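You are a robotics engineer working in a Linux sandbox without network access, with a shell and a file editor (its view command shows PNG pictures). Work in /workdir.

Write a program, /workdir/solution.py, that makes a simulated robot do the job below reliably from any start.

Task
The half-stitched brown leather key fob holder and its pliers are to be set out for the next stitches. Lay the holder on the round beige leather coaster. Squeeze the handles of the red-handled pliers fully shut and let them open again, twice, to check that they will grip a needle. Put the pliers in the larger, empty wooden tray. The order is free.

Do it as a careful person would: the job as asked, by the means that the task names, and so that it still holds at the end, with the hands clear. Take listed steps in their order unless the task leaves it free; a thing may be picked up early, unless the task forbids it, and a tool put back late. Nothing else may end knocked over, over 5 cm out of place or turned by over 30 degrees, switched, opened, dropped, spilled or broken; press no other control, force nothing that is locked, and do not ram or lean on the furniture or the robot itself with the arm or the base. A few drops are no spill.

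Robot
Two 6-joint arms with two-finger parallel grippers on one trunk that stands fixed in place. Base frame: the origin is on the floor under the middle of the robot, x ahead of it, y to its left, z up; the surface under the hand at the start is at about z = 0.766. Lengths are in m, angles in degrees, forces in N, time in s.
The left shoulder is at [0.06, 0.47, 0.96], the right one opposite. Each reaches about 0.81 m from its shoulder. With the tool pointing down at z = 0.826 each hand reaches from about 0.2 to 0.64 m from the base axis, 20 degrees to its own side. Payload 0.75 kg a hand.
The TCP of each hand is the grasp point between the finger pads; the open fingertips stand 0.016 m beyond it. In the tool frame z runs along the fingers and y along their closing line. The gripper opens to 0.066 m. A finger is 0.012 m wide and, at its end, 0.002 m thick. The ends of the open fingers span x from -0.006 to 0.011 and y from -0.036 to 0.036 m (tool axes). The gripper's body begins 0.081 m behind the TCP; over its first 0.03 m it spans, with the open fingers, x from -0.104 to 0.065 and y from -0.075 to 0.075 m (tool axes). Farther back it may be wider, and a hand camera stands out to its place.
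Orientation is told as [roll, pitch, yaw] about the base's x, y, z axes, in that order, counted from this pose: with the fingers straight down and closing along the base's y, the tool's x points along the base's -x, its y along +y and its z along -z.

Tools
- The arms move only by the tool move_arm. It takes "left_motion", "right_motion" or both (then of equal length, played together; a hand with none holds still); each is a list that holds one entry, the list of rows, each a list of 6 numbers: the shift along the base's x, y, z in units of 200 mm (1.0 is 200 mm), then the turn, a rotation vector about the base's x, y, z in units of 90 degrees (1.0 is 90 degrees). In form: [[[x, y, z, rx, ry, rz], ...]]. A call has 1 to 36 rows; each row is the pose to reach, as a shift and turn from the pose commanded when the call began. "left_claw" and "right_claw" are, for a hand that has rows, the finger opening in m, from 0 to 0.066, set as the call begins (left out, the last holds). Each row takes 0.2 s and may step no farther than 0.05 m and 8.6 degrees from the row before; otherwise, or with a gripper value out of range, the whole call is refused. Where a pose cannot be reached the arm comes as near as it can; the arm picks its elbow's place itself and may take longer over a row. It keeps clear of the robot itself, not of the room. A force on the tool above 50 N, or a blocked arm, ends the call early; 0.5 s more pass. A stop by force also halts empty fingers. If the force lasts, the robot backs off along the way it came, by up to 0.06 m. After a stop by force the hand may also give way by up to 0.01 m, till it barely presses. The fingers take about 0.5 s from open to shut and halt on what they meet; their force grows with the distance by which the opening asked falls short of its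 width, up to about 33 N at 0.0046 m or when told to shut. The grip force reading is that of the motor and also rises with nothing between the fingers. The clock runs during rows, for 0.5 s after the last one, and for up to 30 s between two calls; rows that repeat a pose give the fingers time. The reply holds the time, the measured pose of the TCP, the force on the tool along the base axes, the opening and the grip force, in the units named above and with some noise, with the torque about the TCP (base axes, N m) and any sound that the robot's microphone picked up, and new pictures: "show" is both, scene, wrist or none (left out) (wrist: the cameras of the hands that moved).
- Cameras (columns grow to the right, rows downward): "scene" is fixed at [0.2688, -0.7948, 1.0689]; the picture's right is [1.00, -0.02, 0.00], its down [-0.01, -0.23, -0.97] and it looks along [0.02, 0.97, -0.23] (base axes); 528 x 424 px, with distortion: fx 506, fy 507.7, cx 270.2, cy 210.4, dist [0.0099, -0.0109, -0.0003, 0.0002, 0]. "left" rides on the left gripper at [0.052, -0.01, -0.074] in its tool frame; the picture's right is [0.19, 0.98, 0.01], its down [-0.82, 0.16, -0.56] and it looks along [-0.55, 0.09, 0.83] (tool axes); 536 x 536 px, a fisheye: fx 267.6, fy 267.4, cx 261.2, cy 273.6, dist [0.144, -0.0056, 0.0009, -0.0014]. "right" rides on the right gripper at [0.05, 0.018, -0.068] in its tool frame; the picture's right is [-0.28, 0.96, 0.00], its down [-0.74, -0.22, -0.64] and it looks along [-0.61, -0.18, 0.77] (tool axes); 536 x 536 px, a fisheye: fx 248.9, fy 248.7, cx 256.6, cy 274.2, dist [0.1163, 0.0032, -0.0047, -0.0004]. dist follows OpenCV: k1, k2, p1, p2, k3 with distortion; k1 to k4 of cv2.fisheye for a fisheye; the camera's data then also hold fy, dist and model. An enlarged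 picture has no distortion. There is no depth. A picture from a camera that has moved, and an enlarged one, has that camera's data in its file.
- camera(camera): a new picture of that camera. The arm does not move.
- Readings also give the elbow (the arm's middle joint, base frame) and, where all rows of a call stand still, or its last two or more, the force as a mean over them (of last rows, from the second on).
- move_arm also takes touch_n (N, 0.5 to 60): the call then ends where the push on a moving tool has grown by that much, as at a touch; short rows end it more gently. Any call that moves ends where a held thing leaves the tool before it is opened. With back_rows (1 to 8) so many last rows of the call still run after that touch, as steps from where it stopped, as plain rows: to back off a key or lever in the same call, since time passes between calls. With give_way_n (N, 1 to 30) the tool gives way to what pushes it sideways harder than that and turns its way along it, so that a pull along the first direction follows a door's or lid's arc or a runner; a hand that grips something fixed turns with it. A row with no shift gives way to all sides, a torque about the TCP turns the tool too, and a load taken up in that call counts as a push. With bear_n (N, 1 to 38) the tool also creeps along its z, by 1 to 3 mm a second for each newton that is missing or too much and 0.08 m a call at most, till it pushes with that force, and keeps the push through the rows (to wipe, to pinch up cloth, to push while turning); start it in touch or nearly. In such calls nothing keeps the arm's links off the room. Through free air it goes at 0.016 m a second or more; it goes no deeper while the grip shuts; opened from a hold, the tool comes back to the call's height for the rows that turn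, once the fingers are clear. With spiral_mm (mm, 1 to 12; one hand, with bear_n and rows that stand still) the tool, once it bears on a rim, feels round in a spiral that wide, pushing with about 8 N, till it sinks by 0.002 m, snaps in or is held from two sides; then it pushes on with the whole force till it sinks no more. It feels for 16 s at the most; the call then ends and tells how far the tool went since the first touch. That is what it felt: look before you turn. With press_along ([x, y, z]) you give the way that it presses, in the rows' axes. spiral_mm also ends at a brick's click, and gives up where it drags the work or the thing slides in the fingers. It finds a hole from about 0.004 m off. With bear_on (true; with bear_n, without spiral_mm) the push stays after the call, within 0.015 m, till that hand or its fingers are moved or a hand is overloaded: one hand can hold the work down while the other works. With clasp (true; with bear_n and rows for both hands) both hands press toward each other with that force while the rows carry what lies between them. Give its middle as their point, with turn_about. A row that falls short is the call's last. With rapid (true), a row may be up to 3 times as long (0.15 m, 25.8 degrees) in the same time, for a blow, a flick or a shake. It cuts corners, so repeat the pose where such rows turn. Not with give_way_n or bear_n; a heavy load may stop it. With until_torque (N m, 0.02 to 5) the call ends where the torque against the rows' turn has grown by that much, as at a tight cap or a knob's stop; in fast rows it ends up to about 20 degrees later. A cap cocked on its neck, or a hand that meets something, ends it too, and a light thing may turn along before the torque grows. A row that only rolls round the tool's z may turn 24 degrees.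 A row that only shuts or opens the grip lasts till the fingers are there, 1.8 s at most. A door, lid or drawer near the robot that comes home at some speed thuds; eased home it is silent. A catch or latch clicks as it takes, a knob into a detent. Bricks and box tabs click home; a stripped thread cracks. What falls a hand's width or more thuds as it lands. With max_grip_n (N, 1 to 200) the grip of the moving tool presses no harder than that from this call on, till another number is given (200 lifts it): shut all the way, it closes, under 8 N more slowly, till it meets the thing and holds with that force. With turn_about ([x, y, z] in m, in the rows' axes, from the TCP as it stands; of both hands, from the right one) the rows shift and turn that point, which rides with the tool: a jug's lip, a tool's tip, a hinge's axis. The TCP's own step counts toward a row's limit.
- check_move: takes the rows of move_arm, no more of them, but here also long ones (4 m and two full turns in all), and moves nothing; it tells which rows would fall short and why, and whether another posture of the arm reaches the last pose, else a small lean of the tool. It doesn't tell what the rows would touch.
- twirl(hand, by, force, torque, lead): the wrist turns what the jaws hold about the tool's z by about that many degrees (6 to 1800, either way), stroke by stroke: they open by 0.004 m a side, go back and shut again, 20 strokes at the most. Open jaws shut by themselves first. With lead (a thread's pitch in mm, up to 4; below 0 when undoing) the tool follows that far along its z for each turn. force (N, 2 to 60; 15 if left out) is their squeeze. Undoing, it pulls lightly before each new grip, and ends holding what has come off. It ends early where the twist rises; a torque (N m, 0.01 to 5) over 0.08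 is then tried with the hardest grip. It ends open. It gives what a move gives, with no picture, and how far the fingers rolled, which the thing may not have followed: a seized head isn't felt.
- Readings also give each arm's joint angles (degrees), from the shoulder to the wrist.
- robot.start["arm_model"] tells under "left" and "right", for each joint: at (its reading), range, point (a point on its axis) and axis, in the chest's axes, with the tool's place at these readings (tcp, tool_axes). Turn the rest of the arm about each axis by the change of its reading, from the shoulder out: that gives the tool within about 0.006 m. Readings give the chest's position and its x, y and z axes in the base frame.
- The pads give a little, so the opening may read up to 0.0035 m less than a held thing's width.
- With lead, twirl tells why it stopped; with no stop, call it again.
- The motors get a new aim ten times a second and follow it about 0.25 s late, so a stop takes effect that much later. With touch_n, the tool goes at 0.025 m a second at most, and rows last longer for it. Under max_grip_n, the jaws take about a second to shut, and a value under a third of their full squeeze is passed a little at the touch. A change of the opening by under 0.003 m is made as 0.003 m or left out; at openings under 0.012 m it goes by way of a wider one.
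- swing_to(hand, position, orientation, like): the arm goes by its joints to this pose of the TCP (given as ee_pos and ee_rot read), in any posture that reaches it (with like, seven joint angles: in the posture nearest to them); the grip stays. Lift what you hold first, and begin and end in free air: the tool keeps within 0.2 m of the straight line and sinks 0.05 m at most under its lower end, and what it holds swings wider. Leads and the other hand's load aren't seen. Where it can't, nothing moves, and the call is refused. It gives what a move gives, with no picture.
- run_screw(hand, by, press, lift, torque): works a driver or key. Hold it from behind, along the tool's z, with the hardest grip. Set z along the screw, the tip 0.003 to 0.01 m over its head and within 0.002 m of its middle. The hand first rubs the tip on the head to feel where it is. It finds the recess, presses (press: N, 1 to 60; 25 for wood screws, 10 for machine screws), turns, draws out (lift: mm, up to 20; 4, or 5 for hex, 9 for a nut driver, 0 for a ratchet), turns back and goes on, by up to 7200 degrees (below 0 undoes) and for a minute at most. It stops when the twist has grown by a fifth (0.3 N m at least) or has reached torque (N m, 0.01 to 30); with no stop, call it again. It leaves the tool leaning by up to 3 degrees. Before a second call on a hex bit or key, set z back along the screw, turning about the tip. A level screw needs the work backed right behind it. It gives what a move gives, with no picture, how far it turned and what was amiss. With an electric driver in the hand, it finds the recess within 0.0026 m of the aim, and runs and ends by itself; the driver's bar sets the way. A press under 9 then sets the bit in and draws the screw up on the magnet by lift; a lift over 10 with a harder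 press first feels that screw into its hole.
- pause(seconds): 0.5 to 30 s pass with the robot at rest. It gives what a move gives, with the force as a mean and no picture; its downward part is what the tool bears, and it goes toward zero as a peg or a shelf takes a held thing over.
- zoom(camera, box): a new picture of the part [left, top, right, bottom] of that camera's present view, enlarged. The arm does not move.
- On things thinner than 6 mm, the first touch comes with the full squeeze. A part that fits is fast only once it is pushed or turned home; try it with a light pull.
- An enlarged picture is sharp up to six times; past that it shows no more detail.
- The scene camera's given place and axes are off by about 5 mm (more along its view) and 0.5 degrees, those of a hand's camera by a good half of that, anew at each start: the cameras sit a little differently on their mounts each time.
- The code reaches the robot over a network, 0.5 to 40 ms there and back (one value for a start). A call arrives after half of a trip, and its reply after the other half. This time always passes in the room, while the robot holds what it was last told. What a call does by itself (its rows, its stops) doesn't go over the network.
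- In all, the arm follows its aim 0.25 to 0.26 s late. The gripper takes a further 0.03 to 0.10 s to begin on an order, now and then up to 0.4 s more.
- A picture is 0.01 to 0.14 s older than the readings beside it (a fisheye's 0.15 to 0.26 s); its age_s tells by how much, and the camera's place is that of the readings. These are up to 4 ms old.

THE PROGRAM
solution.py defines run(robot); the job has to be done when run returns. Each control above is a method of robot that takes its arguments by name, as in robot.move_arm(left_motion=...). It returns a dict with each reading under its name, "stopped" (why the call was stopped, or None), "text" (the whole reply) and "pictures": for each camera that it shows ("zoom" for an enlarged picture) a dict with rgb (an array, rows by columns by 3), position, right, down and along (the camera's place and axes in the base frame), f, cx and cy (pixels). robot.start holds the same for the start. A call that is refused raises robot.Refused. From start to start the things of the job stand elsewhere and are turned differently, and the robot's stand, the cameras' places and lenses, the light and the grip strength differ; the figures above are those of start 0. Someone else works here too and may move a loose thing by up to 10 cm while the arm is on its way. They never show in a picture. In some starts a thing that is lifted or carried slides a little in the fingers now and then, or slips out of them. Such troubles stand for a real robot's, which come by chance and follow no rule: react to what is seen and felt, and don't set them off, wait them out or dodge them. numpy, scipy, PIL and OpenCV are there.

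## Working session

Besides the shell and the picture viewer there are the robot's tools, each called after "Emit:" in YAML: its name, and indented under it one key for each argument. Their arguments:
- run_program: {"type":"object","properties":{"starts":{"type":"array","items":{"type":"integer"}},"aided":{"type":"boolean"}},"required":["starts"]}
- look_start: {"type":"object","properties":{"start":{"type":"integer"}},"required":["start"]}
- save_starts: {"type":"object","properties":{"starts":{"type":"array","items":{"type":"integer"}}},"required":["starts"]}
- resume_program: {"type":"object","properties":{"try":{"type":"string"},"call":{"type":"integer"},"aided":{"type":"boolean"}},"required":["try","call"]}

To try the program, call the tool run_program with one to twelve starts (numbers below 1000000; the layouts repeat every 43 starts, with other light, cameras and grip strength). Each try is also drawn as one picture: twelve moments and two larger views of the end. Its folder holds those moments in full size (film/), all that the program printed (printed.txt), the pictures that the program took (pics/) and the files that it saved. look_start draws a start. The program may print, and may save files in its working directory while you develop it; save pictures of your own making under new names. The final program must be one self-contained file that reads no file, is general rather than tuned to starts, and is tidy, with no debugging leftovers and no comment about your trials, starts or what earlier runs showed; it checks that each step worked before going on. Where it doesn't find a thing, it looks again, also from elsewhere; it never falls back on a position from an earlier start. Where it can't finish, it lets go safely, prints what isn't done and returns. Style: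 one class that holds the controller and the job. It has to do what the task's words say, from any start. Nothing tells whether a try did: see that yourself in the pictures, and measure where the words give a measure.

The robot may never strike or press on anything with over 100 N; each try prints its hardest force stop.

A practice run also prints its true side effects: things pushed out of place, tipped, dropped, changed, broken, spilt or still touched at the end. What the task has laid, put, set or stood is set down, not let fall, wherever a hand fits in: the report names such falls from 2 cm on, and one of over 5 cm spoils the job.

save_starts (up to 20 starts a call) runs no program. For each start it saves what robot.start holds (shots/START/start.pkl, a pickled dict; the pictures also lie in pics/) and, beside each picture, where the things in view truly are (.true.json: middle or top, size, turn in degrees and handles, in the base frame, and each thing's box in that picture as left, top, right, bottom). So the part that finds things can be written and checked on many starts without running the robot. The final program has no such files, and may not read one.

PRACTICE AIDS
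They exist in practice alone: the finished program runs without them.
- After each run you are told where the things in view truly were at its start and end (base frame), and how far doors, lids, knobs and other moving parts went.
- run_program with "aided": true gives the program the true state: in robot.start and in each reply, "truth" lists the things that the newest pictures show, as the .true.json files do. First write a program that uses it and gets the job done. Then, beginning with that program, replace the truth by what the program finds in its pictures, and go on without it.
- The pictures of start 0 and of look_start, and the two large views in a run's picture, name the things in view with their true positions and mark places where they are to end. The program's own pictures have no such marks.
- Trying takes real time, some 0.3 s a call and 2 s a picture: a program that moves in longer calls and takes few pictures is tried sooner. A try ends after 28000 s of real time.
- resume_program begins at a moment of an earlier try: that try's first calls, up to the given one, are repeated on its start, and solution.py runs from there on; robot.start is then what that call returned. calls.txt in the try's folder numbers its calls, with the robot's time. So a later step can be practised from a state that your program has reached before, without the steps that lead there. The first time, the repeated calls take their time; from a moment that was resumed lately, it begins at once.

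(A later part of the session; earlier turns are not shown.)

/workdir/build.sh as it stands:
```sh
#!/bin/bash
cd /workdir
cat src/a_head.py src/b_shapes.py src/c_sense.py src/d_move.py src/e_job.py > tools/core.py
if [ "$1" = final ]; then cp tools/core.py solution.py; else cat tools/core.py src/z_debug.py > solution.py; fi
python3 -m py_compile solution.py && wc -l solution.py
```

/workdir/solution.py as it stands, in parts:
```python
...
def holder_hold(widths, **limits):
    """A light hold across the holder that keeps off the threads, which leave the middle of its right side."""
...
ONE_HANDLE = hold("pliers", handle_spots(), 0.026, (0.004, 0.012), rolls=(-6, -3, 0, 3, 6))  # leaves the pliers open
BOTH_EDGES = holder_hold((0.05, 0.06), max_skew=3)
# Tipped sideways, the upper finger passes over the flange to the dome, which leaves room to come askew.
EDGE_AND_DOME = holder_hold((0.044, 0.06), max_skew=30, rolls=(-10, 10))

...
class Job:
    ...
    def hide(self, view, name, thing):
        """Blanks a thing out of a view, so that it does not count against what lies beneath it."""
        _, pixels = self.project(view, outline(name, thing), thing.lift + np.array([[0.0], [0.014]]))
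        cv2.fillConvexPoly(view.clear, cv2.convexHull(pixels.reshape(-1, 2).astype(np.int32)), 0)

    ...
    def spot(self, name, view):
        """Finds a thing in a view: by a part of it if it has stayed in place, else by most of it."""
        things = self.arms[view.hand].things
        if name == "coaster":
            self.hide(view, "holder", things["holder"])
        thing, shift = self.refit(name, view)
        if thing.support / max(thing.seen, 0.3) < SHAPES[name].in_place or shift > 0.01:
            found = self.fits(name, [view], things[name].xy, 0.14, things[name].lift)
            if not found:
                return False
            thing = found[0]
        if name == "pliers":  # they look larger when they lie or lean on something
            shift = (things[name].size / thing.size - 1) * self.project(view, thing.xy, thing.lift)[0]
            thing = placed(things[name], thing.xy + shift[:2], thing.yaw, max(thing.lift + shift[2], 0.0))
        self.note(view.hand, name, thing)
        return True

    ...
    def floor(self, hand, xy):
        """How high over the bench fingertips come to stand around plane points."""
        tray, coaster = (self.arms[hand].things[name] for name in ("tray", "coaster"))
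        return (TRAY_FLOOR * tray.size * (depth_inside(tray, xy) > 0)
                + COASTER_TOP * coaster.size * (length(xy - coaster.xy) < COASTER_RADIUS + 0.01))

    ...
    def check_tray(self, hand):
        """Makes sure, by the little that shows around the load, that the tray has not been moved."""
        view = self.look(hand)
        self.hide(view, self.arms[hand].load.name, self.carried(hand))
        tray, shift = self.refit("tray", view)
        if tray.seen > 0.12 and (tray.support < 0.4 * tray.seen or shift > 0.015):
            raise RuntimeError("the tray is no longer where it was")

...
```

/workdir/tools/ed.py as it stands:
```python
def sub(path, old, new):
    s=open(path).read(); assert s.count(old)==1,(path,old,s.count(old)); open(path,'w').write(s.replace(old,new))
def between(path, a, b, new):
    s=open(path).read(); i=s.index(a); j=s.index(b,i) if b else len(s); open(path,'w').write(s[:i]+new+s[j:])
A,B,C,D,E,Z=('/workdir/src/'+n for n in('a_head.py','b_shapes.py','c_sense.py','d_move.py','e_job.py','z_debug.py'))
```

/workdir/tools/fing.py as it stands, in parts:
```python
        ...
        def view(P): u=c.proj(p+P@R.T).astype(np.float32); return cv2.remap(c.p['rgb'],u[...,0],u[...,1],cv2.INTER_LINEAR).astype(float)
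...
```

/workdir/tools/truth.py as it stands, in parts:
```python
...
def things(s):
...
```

```bash
cd /workdir && PYTHONPATH=tools python3 - <<'EOF'
from ed import *
sub(C,'''            self.hide(view, "holder", things["holder"])
        thing, shift''','''            self.hide(view, "holder", things["holder"])
        if name == "holder":
            things[name].lift = self.floor(view.hand, things[name].xy)
        thing, shift''')
sub(B,'holder_hold((0.05, 0.06), max_skew=3)','holder_hold((0.0515, 0.06), max_skew=3)')
sub(E,'tray.support < 0.4 * tray.seen','tray.support < 0.45 * tray.seen')
EOF
./build.sh final; awk 'length>120{print FILENAME": "FNR": "length}' solution.py; python3 -m pyflakes solution.py 2>&1 | head; python3 - <<'EOF'
import re
s=open('/workdir/solution.py').read()
names=set(re.findall(r'^\s*def (\w+)',s,re.M))|set(re.findall(r'\b([A-Z][A-Z_]{2,})\b',s))
print([n for n in names if len(re.findall(r'\b'+n+r'\b',s))<2])
EOF
grep -h -B12 "grip .* 0.0 -> [56][0-9]" runs/0{19,20,21}*/log.txt | grep "holder.*size\|0.0 ->" | awk '/size/{for(i=1;i<=NF;i++)if($i=="size")s=$(i+1)} /->/{printf "%.1f ", $7/s}'
```

```text
1222 solution.py
python3.13: No module named pyflakes
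['MORPH_BLACKHAT', 'INTER_LINEAR', 'ZXY', 'CC_STAT_AREA', '__init__', 'RANSAC']
57.9 54.5 55.5 47.7 54.4 53.3 56.5 55.8 56.9 55.5 54.7 56.4 56.1 47.3 55.7 54.2 48.9 56.8 46.9 55.0 56.8 57.1 56.5 55.4 58.6 56.0 56.4 57.2 
```

```bash
cd /workdir && PYTHONPATH=tools python3 - <<'EOF'
from ed import *
sub(B,'holder_hold((0.0515, 0.06), max_skew=3)','holder_hold((0.0505, 0.063), max_skew=3)')
sub(B,'holder_hold((0.044, 0.06),','holder_hold((0.043, 0.063),')
EOF
./build.sh final; grep -n "open(\|pickle\|truth\|print(" solution.py; md5sum solution.py; cp solution.py final_v1.py
```

```text
1222 solution.py
1202:                print("Trouble:", trouble)
1218:            print("Not done:", task)
2d8b264f90770382461ae2b3fb2f4a25  solution.py
```

Emit:
run_program:
  starts: [20,21,22,23,24,25,26,27,28,29]

```text
start 20: the program ran to its end; ended at 318 s after 161 calls; force stops 0; side effects: none; picture: runs/022_start20/film.png
truly, at the start (base frame, m): leather key fob holder middle [0.598, 0.15, 0.768], turned -142.0 degrees; leather coaster blank middle [0.419, 0.365, 0.759], turned 42.0 degrees; pliers handle middle [0.322, 0.057, 0.762], turned to 11.0 degrees (shut 11.0, open 0.0); needle-nose pliers middle [0.342, 0.043, 0.761], turned 36.0 degrees; finished work tray middle [0.388, -0.107, 0.768], turned 109.0 degrees; clamp screw middle [0.538, 0.433, 0.838], turned to 0.0 degrees (shut 0.0, open 720.0); opened needle packet middle [0.535, 0.359, 0.758], its own corners [[0.497, 0.385, 0.757], [0.512, 0.318, 0.757], [0.573, 0.332, 0.757], [0.558, 0.399, 0.757]], 100% lying open; bone folder middle [0.58, 0.289, 0.76], turned -19.0 degrees; car key fob unlock button middle [0.582, 0.146, 0.772], slid to -0.0 (shut 0.0, open 0.001); clamp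 jaw middle [0.532, 0.507, 0.839], slid to 0.0 (shut 0.0, open 0.008); waxed thread middle [0.56, 0.068, 0.759]; thread burner button middle [0.539, -0.143, 0.774], slid to -0.0 (shut 0.0, open 0.002); thread tail middle [0.603, 0.112, 0.758]; pen pot middle [0.392, 0.567, 0.808], turned 77.0 degrees; thread burner middle [0.545, -0.132, 0.765], turned -118.0 degrees; glue spatula middle [0.656, 0.327, 0.76], turned -13.0 degrees
truly, at the end (base frame, m): leather key fob holder middle [0.42, 0.365, 0.772], turned -167.0 degrees; leather coaster blank middle [0.42, 0.365, 0.759], turned 42.0 degrees; pliers handle middle [0.381, -0.115, 0.767], turned to 11.0 degrees (shut 11.0, open 0.0); needle-nose pliers middle [0.399, -0.098, 0.767], turned 114.0 degrees; finished work tray middle [0.391, -0.105, 0.768], turned 109.0 degrees; car key fob unlock button middle [0.404, 0.368, 0.776], slid to -0.0 (shut 0.0, open 0.001); car key fob lock button middle [0.407, 0.356, 0.776], slid to -0.0 (shut 0.0, open 0.001); pen pot middle [0.392, 0.567, 0.808], turned 77.0 degrees; car key fob middle [0.423, 0.366, 0.769], turned -166.0 degrees; thread tail middle [0.424, 0.318, 0.76]; clamp screw middle [0.538, 0.433, 0.838], turned to 0.0 degrees (shut 0.0, open 720.0); clamp jaw middle [0.532, 0.507, 0.839], slid to 0.0 (shut 0.0, open 0.008); opened needle packet middle [0.535, 0.359, 0.758], its own corners [[0.497, 0.385, 0.757], [0.512, 0.318, 0.757], [0.573, 0.332, 0.757], [0.558, 0.399, 0.757]], 100% lying open; leather offcut middle [0.534, 0.609, 0.758], turned 35.0 degrees; bone folder middle [0.58, 0.289, 0.76], turned -19.0 degrees; leather offcut middle [0.625, 0.455, 0.758], turned -105.0 degrees
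truly, parts that move: pliers handle turns from 11 (shut) to 0 (open) degrees: 11 at the start, -0 to 11 on the way, 11 at the end; clamp screw turns from 0 (shut) to 720 (open) degrees: 0 at the start, 0 to 0 on the way, 0 at the end; car key fob unlock button slides from 0 (shut) to 1 (open) mm: -0 at the start, -0 to -0 on the way, -0 at the end; clamp jaw slides from 0 (shut) to 8 (open) mm: 0 at the start, 0 to 0 on the way, 0 at the end; thread burner button slides from 0 (shut) to 2 (open) mm: -0 at the start, -0 to -0 on the way, -0 at the end; car key fob lock button slides from 0 (shut) to 1 (open) mm: -0 at the start, -0 to -0 on the way, -0 at the end
Trouble: the right hand was stopped: stopped in row 6 (right hand): the held thing left the tool; the commanded pose is now the measured one
Trouble: the left hand was stopped: stopped in row 13 (left hand): the held thing left the tool; the commanded pose is now the measured one

start 21: the program ran to its end; ended at 242 s after 119 calls; force stops 0; side effects: none; picture: runs/022_start21/film.png
truly, at the start (base frame, m): leather key fob holder middle [0.539, 0.052, 0.753], turned -141.0 degrees; leather coaster blank middle [0.259, 0.203, 0.743], turned -151.0 degrees; pliers handle middle [0.324, -0.046, 0.746], turned to 11.0 degrees (shut 11.0, open 0.0); needle-nose pliers middle [0.348, -0.049, 0.746], turned 65.0 degrees; finished work tray middle [0.354, -0.307, 0.753], turned 22.0 degrees; spare harness needle middle [0.417, 0.144, 0.742], turned -52.0 degrees; spare harness needle middle [0.4, 0.125, 0.742], turned -108.0 degrees; broken needle point middle [0.429, 0.203, 0.742], turned -63.0 degrees; clamp screw middle [0.477, 0.33, 0.821], turned to 0.0 degrees (shut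 0.0, open 720.0); spare harness needle middle [0.499, 0.126, 0.742], turned -82.0 degrees; bone folder middle [0.519, 0.189, 0.744], turned -18.0 degrees; opened needle packet middle [0.475, 0.257, 0.742], its own corners [[0.437, 0.283, 0.742], [0.453, 0.217, 0.742], [0.513, 0.232, 0.742], [0.497, 0.297, 0.742]], 100% lying open; car key fob unlock button middle [0.523, 0.048, 0.756], slid to -0.0 (shut 0.0, open 0.001); car key fob lock button middle [0.531, 0.038, 0.756], slid to -0.0 (shut 0.0, open 0.001); car key fob middle [0.541, 0.054, 0.75], turned -141.0 degrees; thread burner button middle [0.515, -0.171, 0.758], slid to -0.0 (shut 0.0, open 0.002)
truly, at the end (base frame, m): leather key fob holder middle [0.26, 0.201, 0.756], turned -82.0 degrees; leather coaster blank middle [0.259, 0.204, 0.743], turned -152.0 degrees; pliers handle middle [0.346, -0.297, 0.752], turned to 11.0 degrees (shut 11.0, open 0.0); needle-nose pliers middle [0.363, -0.314, 0.751], turned 26.0 degrees; finished work tray middle [0.354, -0.307, 0.753], turned 21.0 degrees; clamp jaw middle [0.47, 0.403, 0.823], slid to 0.0 (shut 0.0, open 0.008); lid middle [0.47, -0.496, 0.849], turned 84.0 degrees; clamp screw middle [0.477, 0.33, 0.821], turned to 0.0 degrees (shut 0.0, open 720.0); saddle tan dye bottle middle [0.47, -0.496, 0.797], turned 84.0 degrees; car key fob middle [0.259, 0.204, 0.753], turned -82.0 degrees; car key fob lock button middle [0.268, 0.188, 0.76], slid to -0.0 (shut 0.0, open 0.001); car key fob unlock button middle [0.255, 0.186, 0.76], slid to -0.0 (shut 0.0, open 0.001); opened needle packet middle [0.475, 0.257, 0.742], its own corners [[0.437, 0.283, 0.742], [0.453, 0.217, 0.742], [0.513, 0.232, 0.742], [0.497, 0.297, 0.742]], 100% lying open;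 leather offcut middle [0.531, 0.512, 0.743], turned -14.0 degrees; leather wallet back middle [0.571, -0.459, 0.745], turned -80.0 degrees; punching pad middle [0.5, 0.665, 0.772], turned -86.0 degrees
truly, parts that move: pliers handle turns from 11 (shut) to 0 (open) degrees: 11 at the start, -0 to 11 on the way, 11 at the end; clamp screw turns from 0 (shut) to 720 (open) degrees: 0 at the start, 0 to 0 on the way, 0 at the end; car key fob unlock button slides from 0 (shut) to 1 (open) mm: -0 at the start, -0 to -0 on the way, -0 at the end; car key fob lock button slides from 0 (shut) to 1 (open) mm: -0 at the start, -0 to -0 on the way, -0 at the end; thread burner button slides from 0 (shut) to 2 (open) mm: -0 at the start, -0 to -0 on the way, -0 at the end; clamp jaw slides from 0 (shut) to 8 (open) mm: 0 at the start, 0 to 0 on the way, 0 at the end

start 22: the program ran to its end; ended at 301 s after 145 calls; force stops 0; side effects: none; picture: runs/022_start22/film.png
truly, at the start (base frame, m): leather key fob holder middle [0.655, 0.121, 0.857], turned -140.0 degrees; leather coaster blank middle [0.333, 0.268, 0.846], turned -70.0 degrees; pliers handle middle [0.38, 0.112, 0.85], turned to 11.0 degrees (shut 11.0, open 0.0); needle-nose pliers middle [0.381, 0.085, 0.849], turned -18.0 degrees; finished work tray middle [0.422, -0.298, 0.858], turned 129.0 degrees; broken needle point middle [0.518, 0.221, 0.845], turned -134.0 degrees; spare harness needle middle [0.529, 0.186, 0.845], turned -103.0 degrees; spare harness needle middle [0.536, 0.19, 0.845], turned -109.0 degrees; spare harness needle middle [0.61, 0.184, 0.845], turned -103.0 degrees; clamp screw middle [0.58, 0.43, 0.934], turned to 0.0 degrees (shut 0.0,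 open 720.0); opened needle packet middle [0.579, 0.349, 0.845], its own corners [[0.536, 0.377, 0.845], [0.555, 0.303, 0.845], [0.622, 0.321, 0.845], [0.603, 0.394, 0.845]], 100% lying open; bone folder middle [0.63, 0.273, 0.848], turned -17.0 degrees; waxed thread middle [0.644, 0.0, 0.847]; thread burner button middle [0.658, -0.163, 0.863], slid to -0.0 (shut 0.0, open 0.002); thread burner middle [0.663, -0.15, 0.853], turned -114.0 degrees; thread tail middle [0.662, 0.08, 0.845]
truly, at the end (base frame, m): leather key fob holder middle [0.333, 0.267, 0.861], turned 167.0 degrees; leather coaster blank middle [0.335, 0.268, 0.846], turned -70.0 degrees; pliers handle middle [0.433, -0.275, 0.856], turned to 11.0 degrees (shut 11.0, open 0.0); needle-nose pliers middle [0.431, -0.302, 0.856], turned -25.0 degrees; finished work tray middle [0.423, -0.302, 0.858], turned 130.0 degrees; lid middle [0.411, -0.542, 0.96], turned -118.0 degrees; car key fob unlock button middle [0.317, 0.277, 0.865], slid to -0.0 (shut 0.0, open 0.001); dark brown dye bottle middle [0.411, -0.542, 0.904], turned -118.0 degrees; car key fob lock button middle [0.315, 0.263, 0.865], slid to -0.0 (shut 0.0, open 0.001); car key fob middle [0.335, 0.266, 0.858], turned 168.0 degrees; lid middle [0.575, -0.449, 0.96], turned -72.0 degrees; clamp screw middle [0.58, 0.43, 0.934], turned to 0.0 degrees (shut 0.0, open 720.0); clamp jaw middle [0.57, 0.512, 0.935], slid to 0.0 (shut 0.0, open 0.008); saddle tan dye bottle middle [0.575, -0.449, 0.904], turned -72.0 degrees; broken needle point middle [0.518, 0.221, 0.845], turned -134.0 degrees; opened needle packet middle [0.579, 0.349, 0.845], its own corners [[0.536, 0.377, 0.845], [0.555, 0.303, 0.845], [0.622, 0.321, 0.845], [0.603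, 0.394, 0.845]], 100% lying open
truly, parts that move: pliers handle turns from 11 (shut) to 0 (open) degrees: 11 at the start, -0 to 11 on the way, 11 at the end; clamp screw turns from 0 (shut) to 720 (open) degrees: 0 at the start, 0 to 0 on the way, 0 at the end; thread burner button slides from 0 (shut) to 2 (open) mm: -0 at the start, -0 to -0 on the way, -0 at the end; clamp jaw slides from 0 (shut) to 8 (open) mm: 0 at the start, 0 to 0 on the way, 0 at the end; car key fob unlock button slides from 0 (shut) to 1 (open) mm: -0 at the start, -0 to -0 on the way, -0 at the end; car key fob lock button slides from 0 (shut) to 1 (open) mm: -0 at the start, -0 to -0 on the way, -0 at the end

start 23: the program ran to its end; ended at 235 s after 115 calls; force stops 0; side effects: none; picture: runs/022_start23/film.png
truly, at the start (base frame, m): leather key fob holder middle [0.55, -0.026, 0.74], turned -146.0 degrees; leather coaster blank middle [0.383, 0.098, 0.73], turned -97.0 degrees; pliers handle middle [0.401, -0.076, 0.733], turned to 11.0 degrees (shut 11.0, open 0.0); needle-nose pliers middle [0.424, -0.069, 0.733], turned 88.0 degrees; finished work tray middle [0.367, -0.371, 0.741], turned -3.0 degrees; thread burner button middle [0.49, -0.274, 0.745], slid to -0.0 (shut 0.0, open 0.002); thread burner middle [0.479, -0.268, 0.737], turned -29.0 degrees; clamp screw middle [0.512, 0.251, 0.807], turned to 0.0 degrees (shut 0.0, open 720.0); spare harness needle middle [0.466, 0.037, 0.729], turned -84.0 degrees; spare harness needle middle [0.454, 0.018, 0.729], turned -70.0 degrees; broken needle point middle [0.503, 0.076, 0.729], turned -97.0 degrees; thread spool middle [0.605, -0.345, 0.749], turned -69.0 degrees; opened needle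 packet middle [0.504, 0.18, 0.73], its own corners [[0.469, 0.208, 0.729], [0.479, 0.142, 0.729], [0.539, 0.152, 0.729], [0.529, 0.217, 0.729]], 100% lying open; bone folder middle [0.542, 0.109, 0.732], turned -23.0 degrees; spare harness needle middle [0.527, 0.055, 0.729], turned -62.0 degrees; clamp jaw middle [0.51, 0.323, 0.808], slid to 0.0 (shut 0.0, open 0.007)
truly, at the end (base frame, m): leather key fob holder middle [0.384, 0.098, 0.743], turned -135.0 degrees; leather coaster blank middle [0.383, 0.097, 0.73], turned -98.0 degrees; pliers handle middle [0.361, -0.355, 0.739], turned to 11.0 degrees (shut 11.0, open 0.0); needle-nose pliers middle [0.37, -0.377, 0.739], turned 2.0 degrees; finished work tray middle [0.368, -0.37, 0.741], turned -3.0 degrees; clamp jaw middle [0.51, 0.323, 0.808], slid to 0.0 (shut 0.0, open 0.007); leather offcut middle [0.519, 0.421, 0.73], turned 31.0 degrees; clamp screw middle [0.512, 0.251, 0.807], turned to 0.0 degrees (shut 0.0, open 720.0); thread burner middle [0.479, -0.268, 0.737], turned -29.0 degrees; thread burner button middle [0.49, -0.274, 0.745], slid to -0.0 (shut 0.0, open 0.002); leather wallet back middle [0.542, -0.529, 0.732], turned -85.0 degrees; leather offcut middle [0.58, 0.425, 0.73], turned -19.0 degrees; punching pad middle [0.561, 0.577, 0.76], turned -91.0 degrees; granite slab middle [0.561, 0.577, 0.743], turned -88.0 degrees; thread spool middle [0.605, -0.345, 0.749], turned -69.0 degrees; car key fob unlock button middle [0.369, 0.093, 0.747], slid to -0.0 (shut 0.0, open 0.001)
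truly, parts that move: pliers handle turns from 11 (shut) to 0 (open) degrees: 11 at the start, -0 to 11 on the way, 11 at the end; thread burner button slides from 0 (shut) to 2 (open) mm: -0 at the start, -0 to -0 on the way, -0 at the end; clamp screw turns from 0 (shut) to 720 (open) degrees: 0 at the start, 0 to 0 on the way, 0 at the end; clamp jaw slides from 0 (shut) to 7 (open) mm: 0 at the start, 0 to 0 on the way, 0 at the end; red key loop ring turns from -140 (shut) to 140 (open) degrees: -0 at the start, -0 to -0 on the way, -0 at the end; car key fob unlock button slides from 0 (shut) to 1 (open) mm: -0 at the start, -0 to -0 on the way, -0 at the end; car key fob lock button slides from 0 (shut) to 1 (open) mm: -0 at the start, -0 to -0 on the way, -0 at the end

start 24: the program ran to its end; ended at 231 s after 111 calls; force stops 0; side effects: none; picture: runs/022_start24/film.png
truly, at the start (base frame, m): leather key fob holder middle [0.589, -0.028, 0.784], turned -150.0 degrees; leather coaster blank middle [0.385, 0.142, 0.775], turned -135.0 degrees; pliers handle middle [0.309, -0.017, 0.778], turned to 11.0 degrees (shut 11.0, open 0.0); needle-nose pliers middle [0.314, 0.008, 0.777], turned 150.0 degrees; finished work tray middle [0.326, -0.219, 0.785], turned 52.0 degrees; broken needle point middle [0.463, 0.083, 0.774], turned -143.0 degrees; spare harness needle middle [0.52, 0.025, 0.774], turned -76.0 degrees; clamp screw middle [0.57, 0.264, 0.855], turned to 0.0 degrees (shut 0.0, open 720.0); opened needle packet middle [0.556, 0.19, 0.774], its own corners [[0.522, 0.222, 0.773], [0.528, 0.153, 0.773], [0.591, 0.158, 0.773], [0.585, 0.227, 0.773]], 100% lying open; bone folder middle [0.591, 0.114, 0.776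], turned -27.0 degrees; thread burner middle [0.566, -0.234, 0.781], turned -100.0 degrees; clamp jaw middle [0.574, 0.339, 0.856], slid to 0.0 (shut 0.0, open 0.008); waxed thread middle [0.541, -0.093, 0.777]; thread spool middle [0.564, -0.391, 0.795], turned -118.0 degrees; lid middle [0.438, -0.594, 0.913], turned -109.0 degrees; pencil middle [0.63, -0.312, 0.777], turned -163.0 degrees
truly, at the end (base frame, m): leather key fob holder middle [0.383, 0.14, 0.788], turned -121.0 degrees; leather coaster blank middle [0.386, 0.143, 0.775], turned -135.0 degrees; pliers handle middle [0.316, -0.214, 0.783], turned to 11.0 degrees (shut 11.0, open 0.0); needle-nose pliers middle [0.338, -0.224, 0.783], turned 45.0 degrees; finished work tray middle [0.33, -0.222, 0.785], turned 53.0 degrees; lid middle [0.438, -0.594, 0.913], turned -109.0 degrees; edge gum bottle middle [0.438, -0.594, 0.845], turned -109.0 degrees; clamp jaw middle [0.574, 0.339, 0.856], slid to 0.0 (shut 0.0, open 0.008); clamp screw middle [0.57, 0.264, 0.855], turned to 0.0 degrees (shut 0.0, open 720.0); thread spool middle [0.564, -0.391, 0.795], turned -118.0 degrees; car key fob middle [0.385, 0.142, 0.785], turned -121.0 degrees; car key fob unlock button middle [0.37, 0.13, 0.792], slid to -0.0 (shut 0.0, open 0.001); car key fob lock button middle [0.381, 0.124, 0.792], slid to -0.0 (shut 0.0, open 0.001); leather wallet back middle [0.543, -0.552, 0.776], turned -89.0 degrees; thread tail middle [0.413, 0.107, 0.776]; leather offcut middle [0.632, 0.422, 0.774], turned 53.0 degrees
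truly, parts that move: pliers handle turns from 11 (shut) to 0 (open) degrees: 11 at the start, -0 to 11 on the way, 11 at the end; clamp screw turns from 0 (shut) to 720 (open) degrees: 0 at the start, 0 to 0 on the way, 0 at the end; clamp jaw slides from 0 (shut) to 8 (open) mm: 0 at the start, 0 to 0 on the way, 0 at the end; car key fob unlock button slides from 0 (shut) to 1 (open) mm: -0 at the start, -0 to -0 on the way, -0 at the end; car key fob lock button slides from 0 (shut) to 1 (open) mm: -0 at the start, -0 to -0 on the way, -0 at the end; thread burner button slides from 0 (shut) to 2 (open) mm: -0 at the start, -0 to -0 on the way, -0 at the end

start 25: the program ran to its end; ended at 461 s after 263 calls; force stops 0; side effects: none; picture: runs/022_start25/film.png
truly, at the start (base frame, m): leather key fob holder middle [0.203, 0.994, 0.775], turned -63.0 degrees; leather coaster blank middle [0.06, 0.747, 0.766], turned 125.0 degrees; pliers handle middle [0.23, 0.708, 0.769], turned to 11.0 degrees (shut 11.0, open 0.0); needle-nose pliers middle [0.222, 0.731, 0.768], turned 179.0 degrees; finished work tray middle [0.439, 0.725, 0.776], turned 36.0 degrees; spare harness needle middle [0.078, 0.866, 0.764], turned 33.0 degrees; lid middle [-0.122, 0.797, 0.885], turned -160.0 degrees; saddle tan dye bottle middle [-0.122, 0.797, 0.827], turned -160.0 degrees; clamp screw middle [-0.085, 0.987, 0.845], turned to 0.0 degrees (shut 0.0, open 720.0); opened needle packet middle [-0.013, 0.971, 0.765], its own corners [[-0.046, 0.938, 0.764], [0.022, 0.941, 0.764], [0.02, 1.003, 0.764], [-0.048, 1.001, 0.764]], 100% lying open; bone folder middle [0.064, 1.001, 0.767], turned 60.0 degrees; spare harness needle middle [0.134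, 0.979, 0.764], turned -47.0 degrees; car key fob lock button middle [0.216, 0.983, 0.779], slid to -0.0 (shut 0.0, open 0.001); car key fob middle [0.202, 0.996, 0.773], turned -63.0 degrees; waxed thread middle [0.27, 0.921, 0.765]; clamp jaw middle [-0.159, 0.995, 0.846], slid to 0.0 (shut 0.0, open 0.008)
truly, at the end (base frame, m): leather key fob holder middle [0.203, 0.994, 0.775], turned -63.0 degrees; leather coaster blank middle [0.06, 0.747, 0.766], turned 125.0 degrees; pliers handle middle [0.23, 0.708, 0.769], turned to 11.0 degrees (shut 11.0, open 0.0); needle-nose pliers middle [0.222, 0.731, 0.768], turned 179.0 degrees; finished work tray middle [0.439, 0.725, 0.776], turned 36.0 degrees
truly, parts that move: pliers handle turns from 11 (shut) to 0 (open) degrees: 11 at the start, 11 to 11 on the way, 11 at the end; clamp screw turns from 0 (shut) to 720 (open) degrees: 0 at the start, 0 to 0 on the way, 0 at the end; car key fob lock button slides from 0 (shut) to 1 (open) mm: -0 at the start, -0 to -0 on the way, -0 at the end; clamp jaw slides from 0 (shut) to 8 (open) mm: 0 at the start, 0 to 0 on the way, 0 at the end
Trouble: the left camera does not show the bench
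Trouble: the left camera does not show the bench
Trouble: the left camera does not show the bench
Trouble: the left camera does not show the bench
Trouble: the right camera does not show the bench
Trouble: the right camera does not show the bench
Trouble: the right camera does not show the bench
Trouble: the right camera does not show the bench
Trouble: the right camera does not show the bench
Trouble: the right camera does not show the bench
Trouble: the right camera does not show the bench
Trouble: the right camera does not show the bench
Not done: put the pliers in the tray
Not done: squeeze the pliers shut twice
Not done: lay the holder on the coaster

start 26: the program ran to its end; ended at 290 s after 140 calls; force stops 0; side effects: none; picture: runs/022_start26/film.png
truly, at the start (base frame, m): leather key fob holder middle [0.589, 0.119, 0.874], turned -147.0 degrees; leather coaster blank middle [0.273, 0.256, 0.863], turned 24.0 degrees; pliers handle middle [0.321, 0.103, 0.867], turned to 11.0 degrees (shut 11.0, open 0.0); needle-nose pliers middle [0.305, 0.126, 0.866], turned -165.0 degrees; finished work tray middle [0.335, -0.267, 0.875], turned 87.0 degrees; thread burner middle [0.514, -0.182, 0.87], turned -78.0 degrees; thread burner button middle [0.517, -0.196, 0.88], slid to -0.0 (shut 0.0, open 0.002); spare harness needle middle [0.46, 0.21, 0.862], turned -48.0 degrees; waxed thread middle [0.514, 0.039, 0.863]; spare harness needle middle [0.471, 0.244, 0.862], turned -75.0 degrees; broken needle point middle [0.482, 0.27, 0.862], turned -123.0 degrees; thread spool middle [0.623, -0.227, 0.884], turned -60.0 degrees; bone folder middle [0.582, 0.277, 0.865], turned -24.0 degrees; opened needle packet middle [0.539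, 0.359, 0.862], its own corners [[0.499, 0.392, 0.861], [0.509, 0.316, 0.861], [0.579, 0.326, 0.861], [0.569, 0.402, 0.861]], 100% lying open; dye dish middle [0.631, -0.329, 0.881], turned -103.0 degrees; pencil middle [0.697, -0.17, 0.866], turned -179.0 degrees
truly, at the end (base frame, m): leather key fob holder middle [0.269, 0.255, 0.878], turned 176.0 degrees; leather coaster blank middle [0.28, 0.257, 0.863], turned 23.0 degrees; pliers handle middle [0.349, -0.264, 0.873], turned to 11.0 degrees (shut 11.0, open 0.0); needle-nose pliers middle [0.323, -0.274, 0.873], turned -89.0 degrees; finished work tray middle [0.332, -0.268, 0.875], turned 88.0 degrees; lid middle [0.419, -0.533, 0.981], turned -73.0 degrees; black dye bottle middle [0.419, -0.533, 0.923], turned -73.0 degrees; car key fob unlock button middle [0.253, 0.264, 0.882], slid to -0.0 (shut 0.0, open 0.001); car key fob lock button middle [0.252, 0.25, 0.882], slid to -0.0 (shut 0.0, open 0.001); car key fob middle [0.273, 0.256, 0.875], turned 175.0 degrees; clamp screw middle [0.549, 0.442, 0.952], turned to 0.0 degrees (shut 0.0, open 720.0); clamp jaw middle [0.549, 0.525, 0.954], slid to 0.0 (shut 0.0, open 0.009); opened needle packet middle [0.539, 0.359, 0.862], its own corners [[0.499, 0.392, 0.861], [0.509, 0.316, 0.861], [0.579, 0.326, 0.861], [0.569, 0.402, 0.861]], 100% lying open; spare harness needle middle [0.46, 0.21, 0.862], turned -48.0 degrees; leather wallet back middle [0.569, -0.465, 0.865], turned -86.0 degrees; leather offcut middle [0.494, 0.64, 0.863], turned -20.0 degrees
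truly, parts that move: pliers handle turns from 11 (shut) to 0 (open) degrees: 11 at the start, -0 to 11 on the way, 11 at the end; thread burner button slides from 0 (shut) to 2 (open) mm: -0 at the start, -0 to -0 on the way, -0 at the end; clamp jaw slides from 0 (shut) to 9 (open) mm: 0 at the start, 0 to 0 on the way, 0 at the end; clamp screw turns from 0 (shut) to 720 (open) degrees: 0 at the start, 0 to 0 on the way, 0 at the end; car key fob unlock button slides from 0 (shut) to 1 (open) mm: -0 at the start, -0 to -0 on the way, -0 at the end; car key fob lock button slides from 0 (shut) to 1 (open) mm: -0 at the start, -0 to -0 on the way, -0 at the end
Trouble: the left hand was stopped: stopped in row 9 (left hand): the held thing left the tool; the commanded pose is now the measured one

start 27: the program ran to its end; ended at 245 s after 116 calls; force stops 0; side effects: none; picture: runs/022_start27/film.png
truly, at the start (base frame, m): leather key fob holder middle [0.574, 0.048, 0.765], turned -142.0 degrees; leather coaster blank middle [0.306, 0.161, 0.755], turned -79.0 degrees; pliers handle middle [0.344, 0.006, 0.758], turned to 11.0 degrees (shut 11.0, open 0.0); needle-nose pliers middle [0.348, 0.03, 0.758], turned 151.0 degrees; finished work tray middle [0.347, -0.183, 0.765], turned 133.0 degrees; spare harness needle middle [0.45, 0.129, 0.754], turned -142.0 degrees; thread burner middle [0.487, -0.159, 0.762], turned -38.0 degrees; thread burner button middle [0.497, -0.167, 0.77], slid to -0.0 (shut 0.0, open 0.002); waxed thread middle [0.519, 0.025, 0.758]; clamp screw middle [0.516, 0.33, 0.834], turned to 0.0 degrees (shut 0.0, open 720.0); bone folder middle [0.556, 0.186, 0.756], turned -19.0 degrees; opened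 needle packet middle [0.512, 0.256, 0.754], its own corners [[0.474, 0.283, 0.754], [0.489, 0.216, 0.754], [0.55, 0.23, 0.754], [0.535, 0.297, 0.754]], 100% lying open; clamp jaw middle [0.509, 0.404, 0.836], slid to 0.0 (shut 0.0, open 0.008); glue spatula middle [0.609, 0.236, 0.756], turned -36.0 degrees; waxed thread middle [0.66, 0.058, 0.756]; thread spool middle [0.657, -0.227, 0.775], turned -38.0 degrees
truly, at the end (base frame, m): leather key fob holder middle [0.306, 0.157, 0.768], turned -90.0 degrees; leather coaster blank middle [0.306, 0.162, 0.755], turned -79.0 degrees; pliers handle middle [0.341, -0.194, 0.763], turned to 11.0 degrees (shut 11.0, open 0.0); needle-nose pliers middle [0.35, -0.171, 0.763], turned 139.0 degrees; finished work tray middle [0.347, -0.184, 0.765], turned 133.0 degrees; clamp jaw middle [0.509, 0.404, 0.836], slid to 0.0 (shut 0.0, open 0.008); clamp screw middle [0.516, 0.33, 0.834], turned to 0.0 degrees (shut 0.0, open 720.0); leather offcut middle [0.487, 0.476, 0.755], turned 29.0 degrees; car key fob middle [0.306, 0.159, 0.766], turned -89.0 degrees; car key fob unlock button middle [0.3, 0.142, 0.772], slid to -0.0 (shut 0.0, open 0.001); car key fob lock button middle [0.313, 0.142, 0.772], slid to -0.0 (shut 0.0, open 0.001); thread tail middle [0.345, 0.143, 0.757]; opened needle packet middle [0.512, 0.256, 0.754], its own corners [[0.474, 0.283, 0.754], [0.489, 0.216, 0.754], [0.55, 0.23, 0.754], [0.535, 0.297, 0.754]], 100% lying open; leather offcut middle [0.574, 0.514, 0.755], turned -15.0 degrees; leather wallet back middle [0.599, -0.472, 0.757], turned -81.0 degrees; thread burner button middle [0.497, -0.167, 0.77], slid to -0.0 (shut 0.0, open 0.002)
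truly, parts that move: pliers handle turns from 11 (shut) to 0 (open) degrees: 11 at the start, -0 to 11 on the way, 11 at the end; thread burner button slides from 0 (shut) to 2 (open) mm: -0 at the start, -0 to -0 on the way, -0 at the end; clamp screw turns from 0 (shut) to 720 (open) degrees: 0 at the start, 0 to 0 on the way, 0 at the end; clamp jaw slides from 0 (shut) to 8 (open) mm: 0 at the start, 0 to 0 on the way, 0 at the end; press ram slides from 0 (shut) to 26 (open) mm: -0 at the start, -0 to -0 on the way, -0 at the end; car key fob unlock button slides from 0 (shut) to 1 (open) mm: -0 at the start, -0 to -0 on the way, -0 at the end; car key fob lock button slides from 0 (shut) to 1 (open) mm: -0 at the start, -0 to -0 on the way, -0 at the end

start 28: the program ran to its end; ended at 196 s after 82 calls; force stops 0; side effects: none; picture: runs/022_start28/film.png
truly, at the start (base frame, m): leather key fob holder middle [0.543, -0.486, 0.769], turned -150.0 degrees; leather coaster blank middle [0.362, -0.326, 0.76], turned 113.0 degrees; pliers handle middle [0.288, -0.445, 0.763], turned to 11.0 degrees (shut 11.0, open 0.0); needle-nose pliers middle [0.273, -0.426, 0.763], turned -160.0 degrees; finished work tray middle [0.269, -0.799, 0.77], turned 176.0 degrees; clamp jaw middle [0.525, -0.13, 0.839], slid to 0.0 (shut 0.0, open 0.007); clamp screw middle [0.521, -0.202, 0.838], turned to 0.0 degrees (shut 0.0, open 720.0); leather offcut middle [0.568, -0.053, 0.76], turned 57.0 degrees; waxed thread middle [0.489, -0.548, 0.759]; leather offcut middle [0.592, -0.065, 0.76], turned -15.0 degrees; opened needle packet middle [0.509, -0.274, 0.759], its own corners [[0.475, -0.243, 0.759], [0.481, -0.311, 0.759], [0.543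, -0.305, 0.759], [0.536, -0.238, 0.759]], 100% lying open; bone folder middle [0.543, -0.348, 0.761], turned -27.0 degrees; punching pad middle [0.592, 0.125, 0.789], turned -95.0 degrees; granite slab middle [0.592, 0.125, 0.772], turned -92.0 degrees; thread burner middle [0.505, -0.682, 0.766], turned -26.0 degrees; thread burner button middle [0.516, -0.687, 0.775], slid to -0.0 (shut 0.0, open 0.002)
truly, at the end (base frame, m): leather key fob holder middle [0.543, -0.486, 0.769], turned -150.0 degrees; leather coaster blank middle [0.362, -0.326, 0.76], turned 113.0 degrees; pliers handle middle [0.288, -0.445, 0.763], turned to 11.0 degrees (shut 11.0, open 0.0); needle-nose pliers middle [0.273, -0.426, 0.763], turned -160.0 degrees; finished work tray middle [0.269, -0.799, 0.77], turned 176.0 degrees; waxed thread middle [0.489, -0.548, 0.759]; bone folder middle [0.543, -0.348, 0.761], turned -27.0 degrees; opened needle packet middle [0.509, -0.274, 0.759], its own corners [[0.475, -0.243, 0.759], [0.481, -0.311, 0.759], [0.543, -0.305, 0.759], [0.536, -0.238, 0.759]], 100% lying open; clamp screw middle [0.521, -0.202, 0.838], turned to 0.0 degrees (shut 0.0, open 720.0); clamp jaw middle [0.525, -0.13, 0.839], slid to 0.0 (shut 0.0, open 0.007); thread burner middle [0.505, -0.682, 0.766], turned -26.0 degrees; thread burner button middle [0.516, -0.687, 0.775], slid to -0.0 (shut 0.0, open 0.002); waxed thread middle [0.614, -0.544, 0.765]; glue spatula middle [0.633, -0.272, 0.761], turned -66.0 degrees
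truly, parts that move: pliers handle turns from 11 (shut) to 0 (open) degrees: 11 at the start, 11 to 11 on the way, 11 at the end; clamp jaw slides from 0 (shut) to 7 (open) mm: 0 at the start, 0 to 0 on the way, 0 at the end; clamp screw turns from 0 (shut) to 720 (open) degrees: 0 at the start, 0 to 0 on the way, 0 at the end; thread burner button slides from 0 (shut) to 2 (open) mm: -0 at the start, -0 to -0 on the way, -0 at the end; car key fob unlock button slides from 0 (shut) to 1 (open) mm: -0 at the start, -0 to -0 on the way, -0 at the end; car key fob lock button slides from 0 (shut) to 1 (open) mm: -0 at the start, -0 to -0 on the way, -0 at the end; red key loop ring turns from -140 (shut) to 140 (open) degrees: -0 at the start, -0 to -0 on the way, -0 at the end; brown key loop ring turns from -140 (shut) to 140 (open) degrees: -0 at the start, -0 to -0 on the way, -0 at the end
Trouble: not found: tray
Not done: put the pliers in the tray
Not done: squeeze the pliers shut twice
Not done: lay the holder on the coaster

start 29: the program ran to its end; ended at 241 s after 114 calls; force stops 0; side effects: none; picture: runs/022_start29/film.png
truly, at the start (base frame, m): leather key fob holder middle [0.537, -0.1, 0.767], turned -151.0 degrees; leather coaster blank middle [0.317, 0.091, 0.757], turned 54.0 degrees; pliers handle middle [0.322, -0.101, 0.76], turned to 11.0 degrees (shut 11.0, open 0.0); needle-nose pliers middle [0.304, -0.118, 0.76], turned -66.0 degrees; finished work tray middle [0.304, -0.434, 0.767], turned -43.0 degrees; thread burner button middle [0.403, -0.334, 0.772], slid to -0.0 (shut 0.0, open 0.002); thread burner middle [0.407, -0.322, 0.764], turned -111.0 degrees; waxed thread middle [0.459, -0.195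, 0.762]; thread spool middle [0.519, -0.439, 0.777], turned -96.0 degrees; spare harness needle middle [0.415, 0.029, 0.756], turned -142.0 degrees; pencil middle [0.563, -0.368, 0.759], turned -159.0 degrees; spare harness needle middle [0.468, -0.05, 0.756], turned -143.0 degrees; snap setting anvil middle [0.61, -0.411, 0.768], turned -148.0 degrees; ballpoint pen middle [0.632, -0.195, 0.76], turned 158.0 degrees; clamp screw middle [0.522, 0.188, 0.837], turned to 0.0 degrees (shut 0.0, open 720.0); opened needle packet middle [0.507, 0.116, 0.757], its own corners [[0.474, 0.148, 0.756], [0.478, 0.079, 0.756], [0.541, 0.084, 0.756], [0.536, 0.152, 0.756]], 100% lying open
truly, at the end (base frame, m): leather key fob holder middle [0.318, 0.091, 0.77], turned -128.0 degrees; leather coaster blank middle [0.319, 0.09, 0.758], turned 54.0 degrees; pliers handle middle [0.296, -0.46, 0.766], turned to 11.0 degrees (shut 11.0, open 0.0); needle-nose pliers middle [0.296, -0.435, 0.766], turned 161.0 degrees; finished work tray middle [0.304, -0.434, 0.767], turned -43.0 degrees; thread burner middle [0.407, -0.322, 0.764], turned -111.0 degrees; lid middle [0.314, -0.689, 0.87], turned -50.0 degrees; thread spool middle [0.519, -0.439, 0.777], turned -96.0 degrees; saddle tan dye bottle middle [0.314, -0.689, 0.815], turned -50.0 degrees; clamp jaw middle [0.527, 0.262, 0.838], slid to 0.0 (shut 0.0, open 0.008); leather wallet back middle [0.485, -0.616, 0.759], turned -90.0 degrees; pencil middle [0.563, -0.368, 0.759], turned -159.0 degrees; leather offcut middle [0.572, 0.341, 0.757], turned 34.0 degrees; harness needle middle [0.508, -0.22, 0.756], turned 119.0 degrees; punching pad middle [0.602, 0.519, 0.786], turned -96.0 degrees; car key fob middle [0.318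, 0.093, 0.768], turned -128.0 degrees
truly, parts that move: pliers handle turns from 11 (shut) to 0 (open) degrees: 11 at the start, -0 to 11 on the way, 11 at the end; thread burner button slides from 0 (shut) to 2 (open) mm: -0 at the start, -0 to -0 on the way, -0 at the end; clamp screw turns from 0 (shut) to 720 (open) degrees: 0 at the start, 0 to 0 on the way, 0 at the end; clamp jaw slides from 0 (shut) to 8 (open) mm: 0 at the start, 0 to 0 on the way, 0 at the end; car key fob unlock button slides from 0 (shut) to 1 (open) mm: -0 at the start, -0 to -0 on the way, -0 at the end; car key fob lock button slides from 0 (shut) to 1 (open) mm: -0 at the start, -0 to -0 on the way, -0 at the end
```

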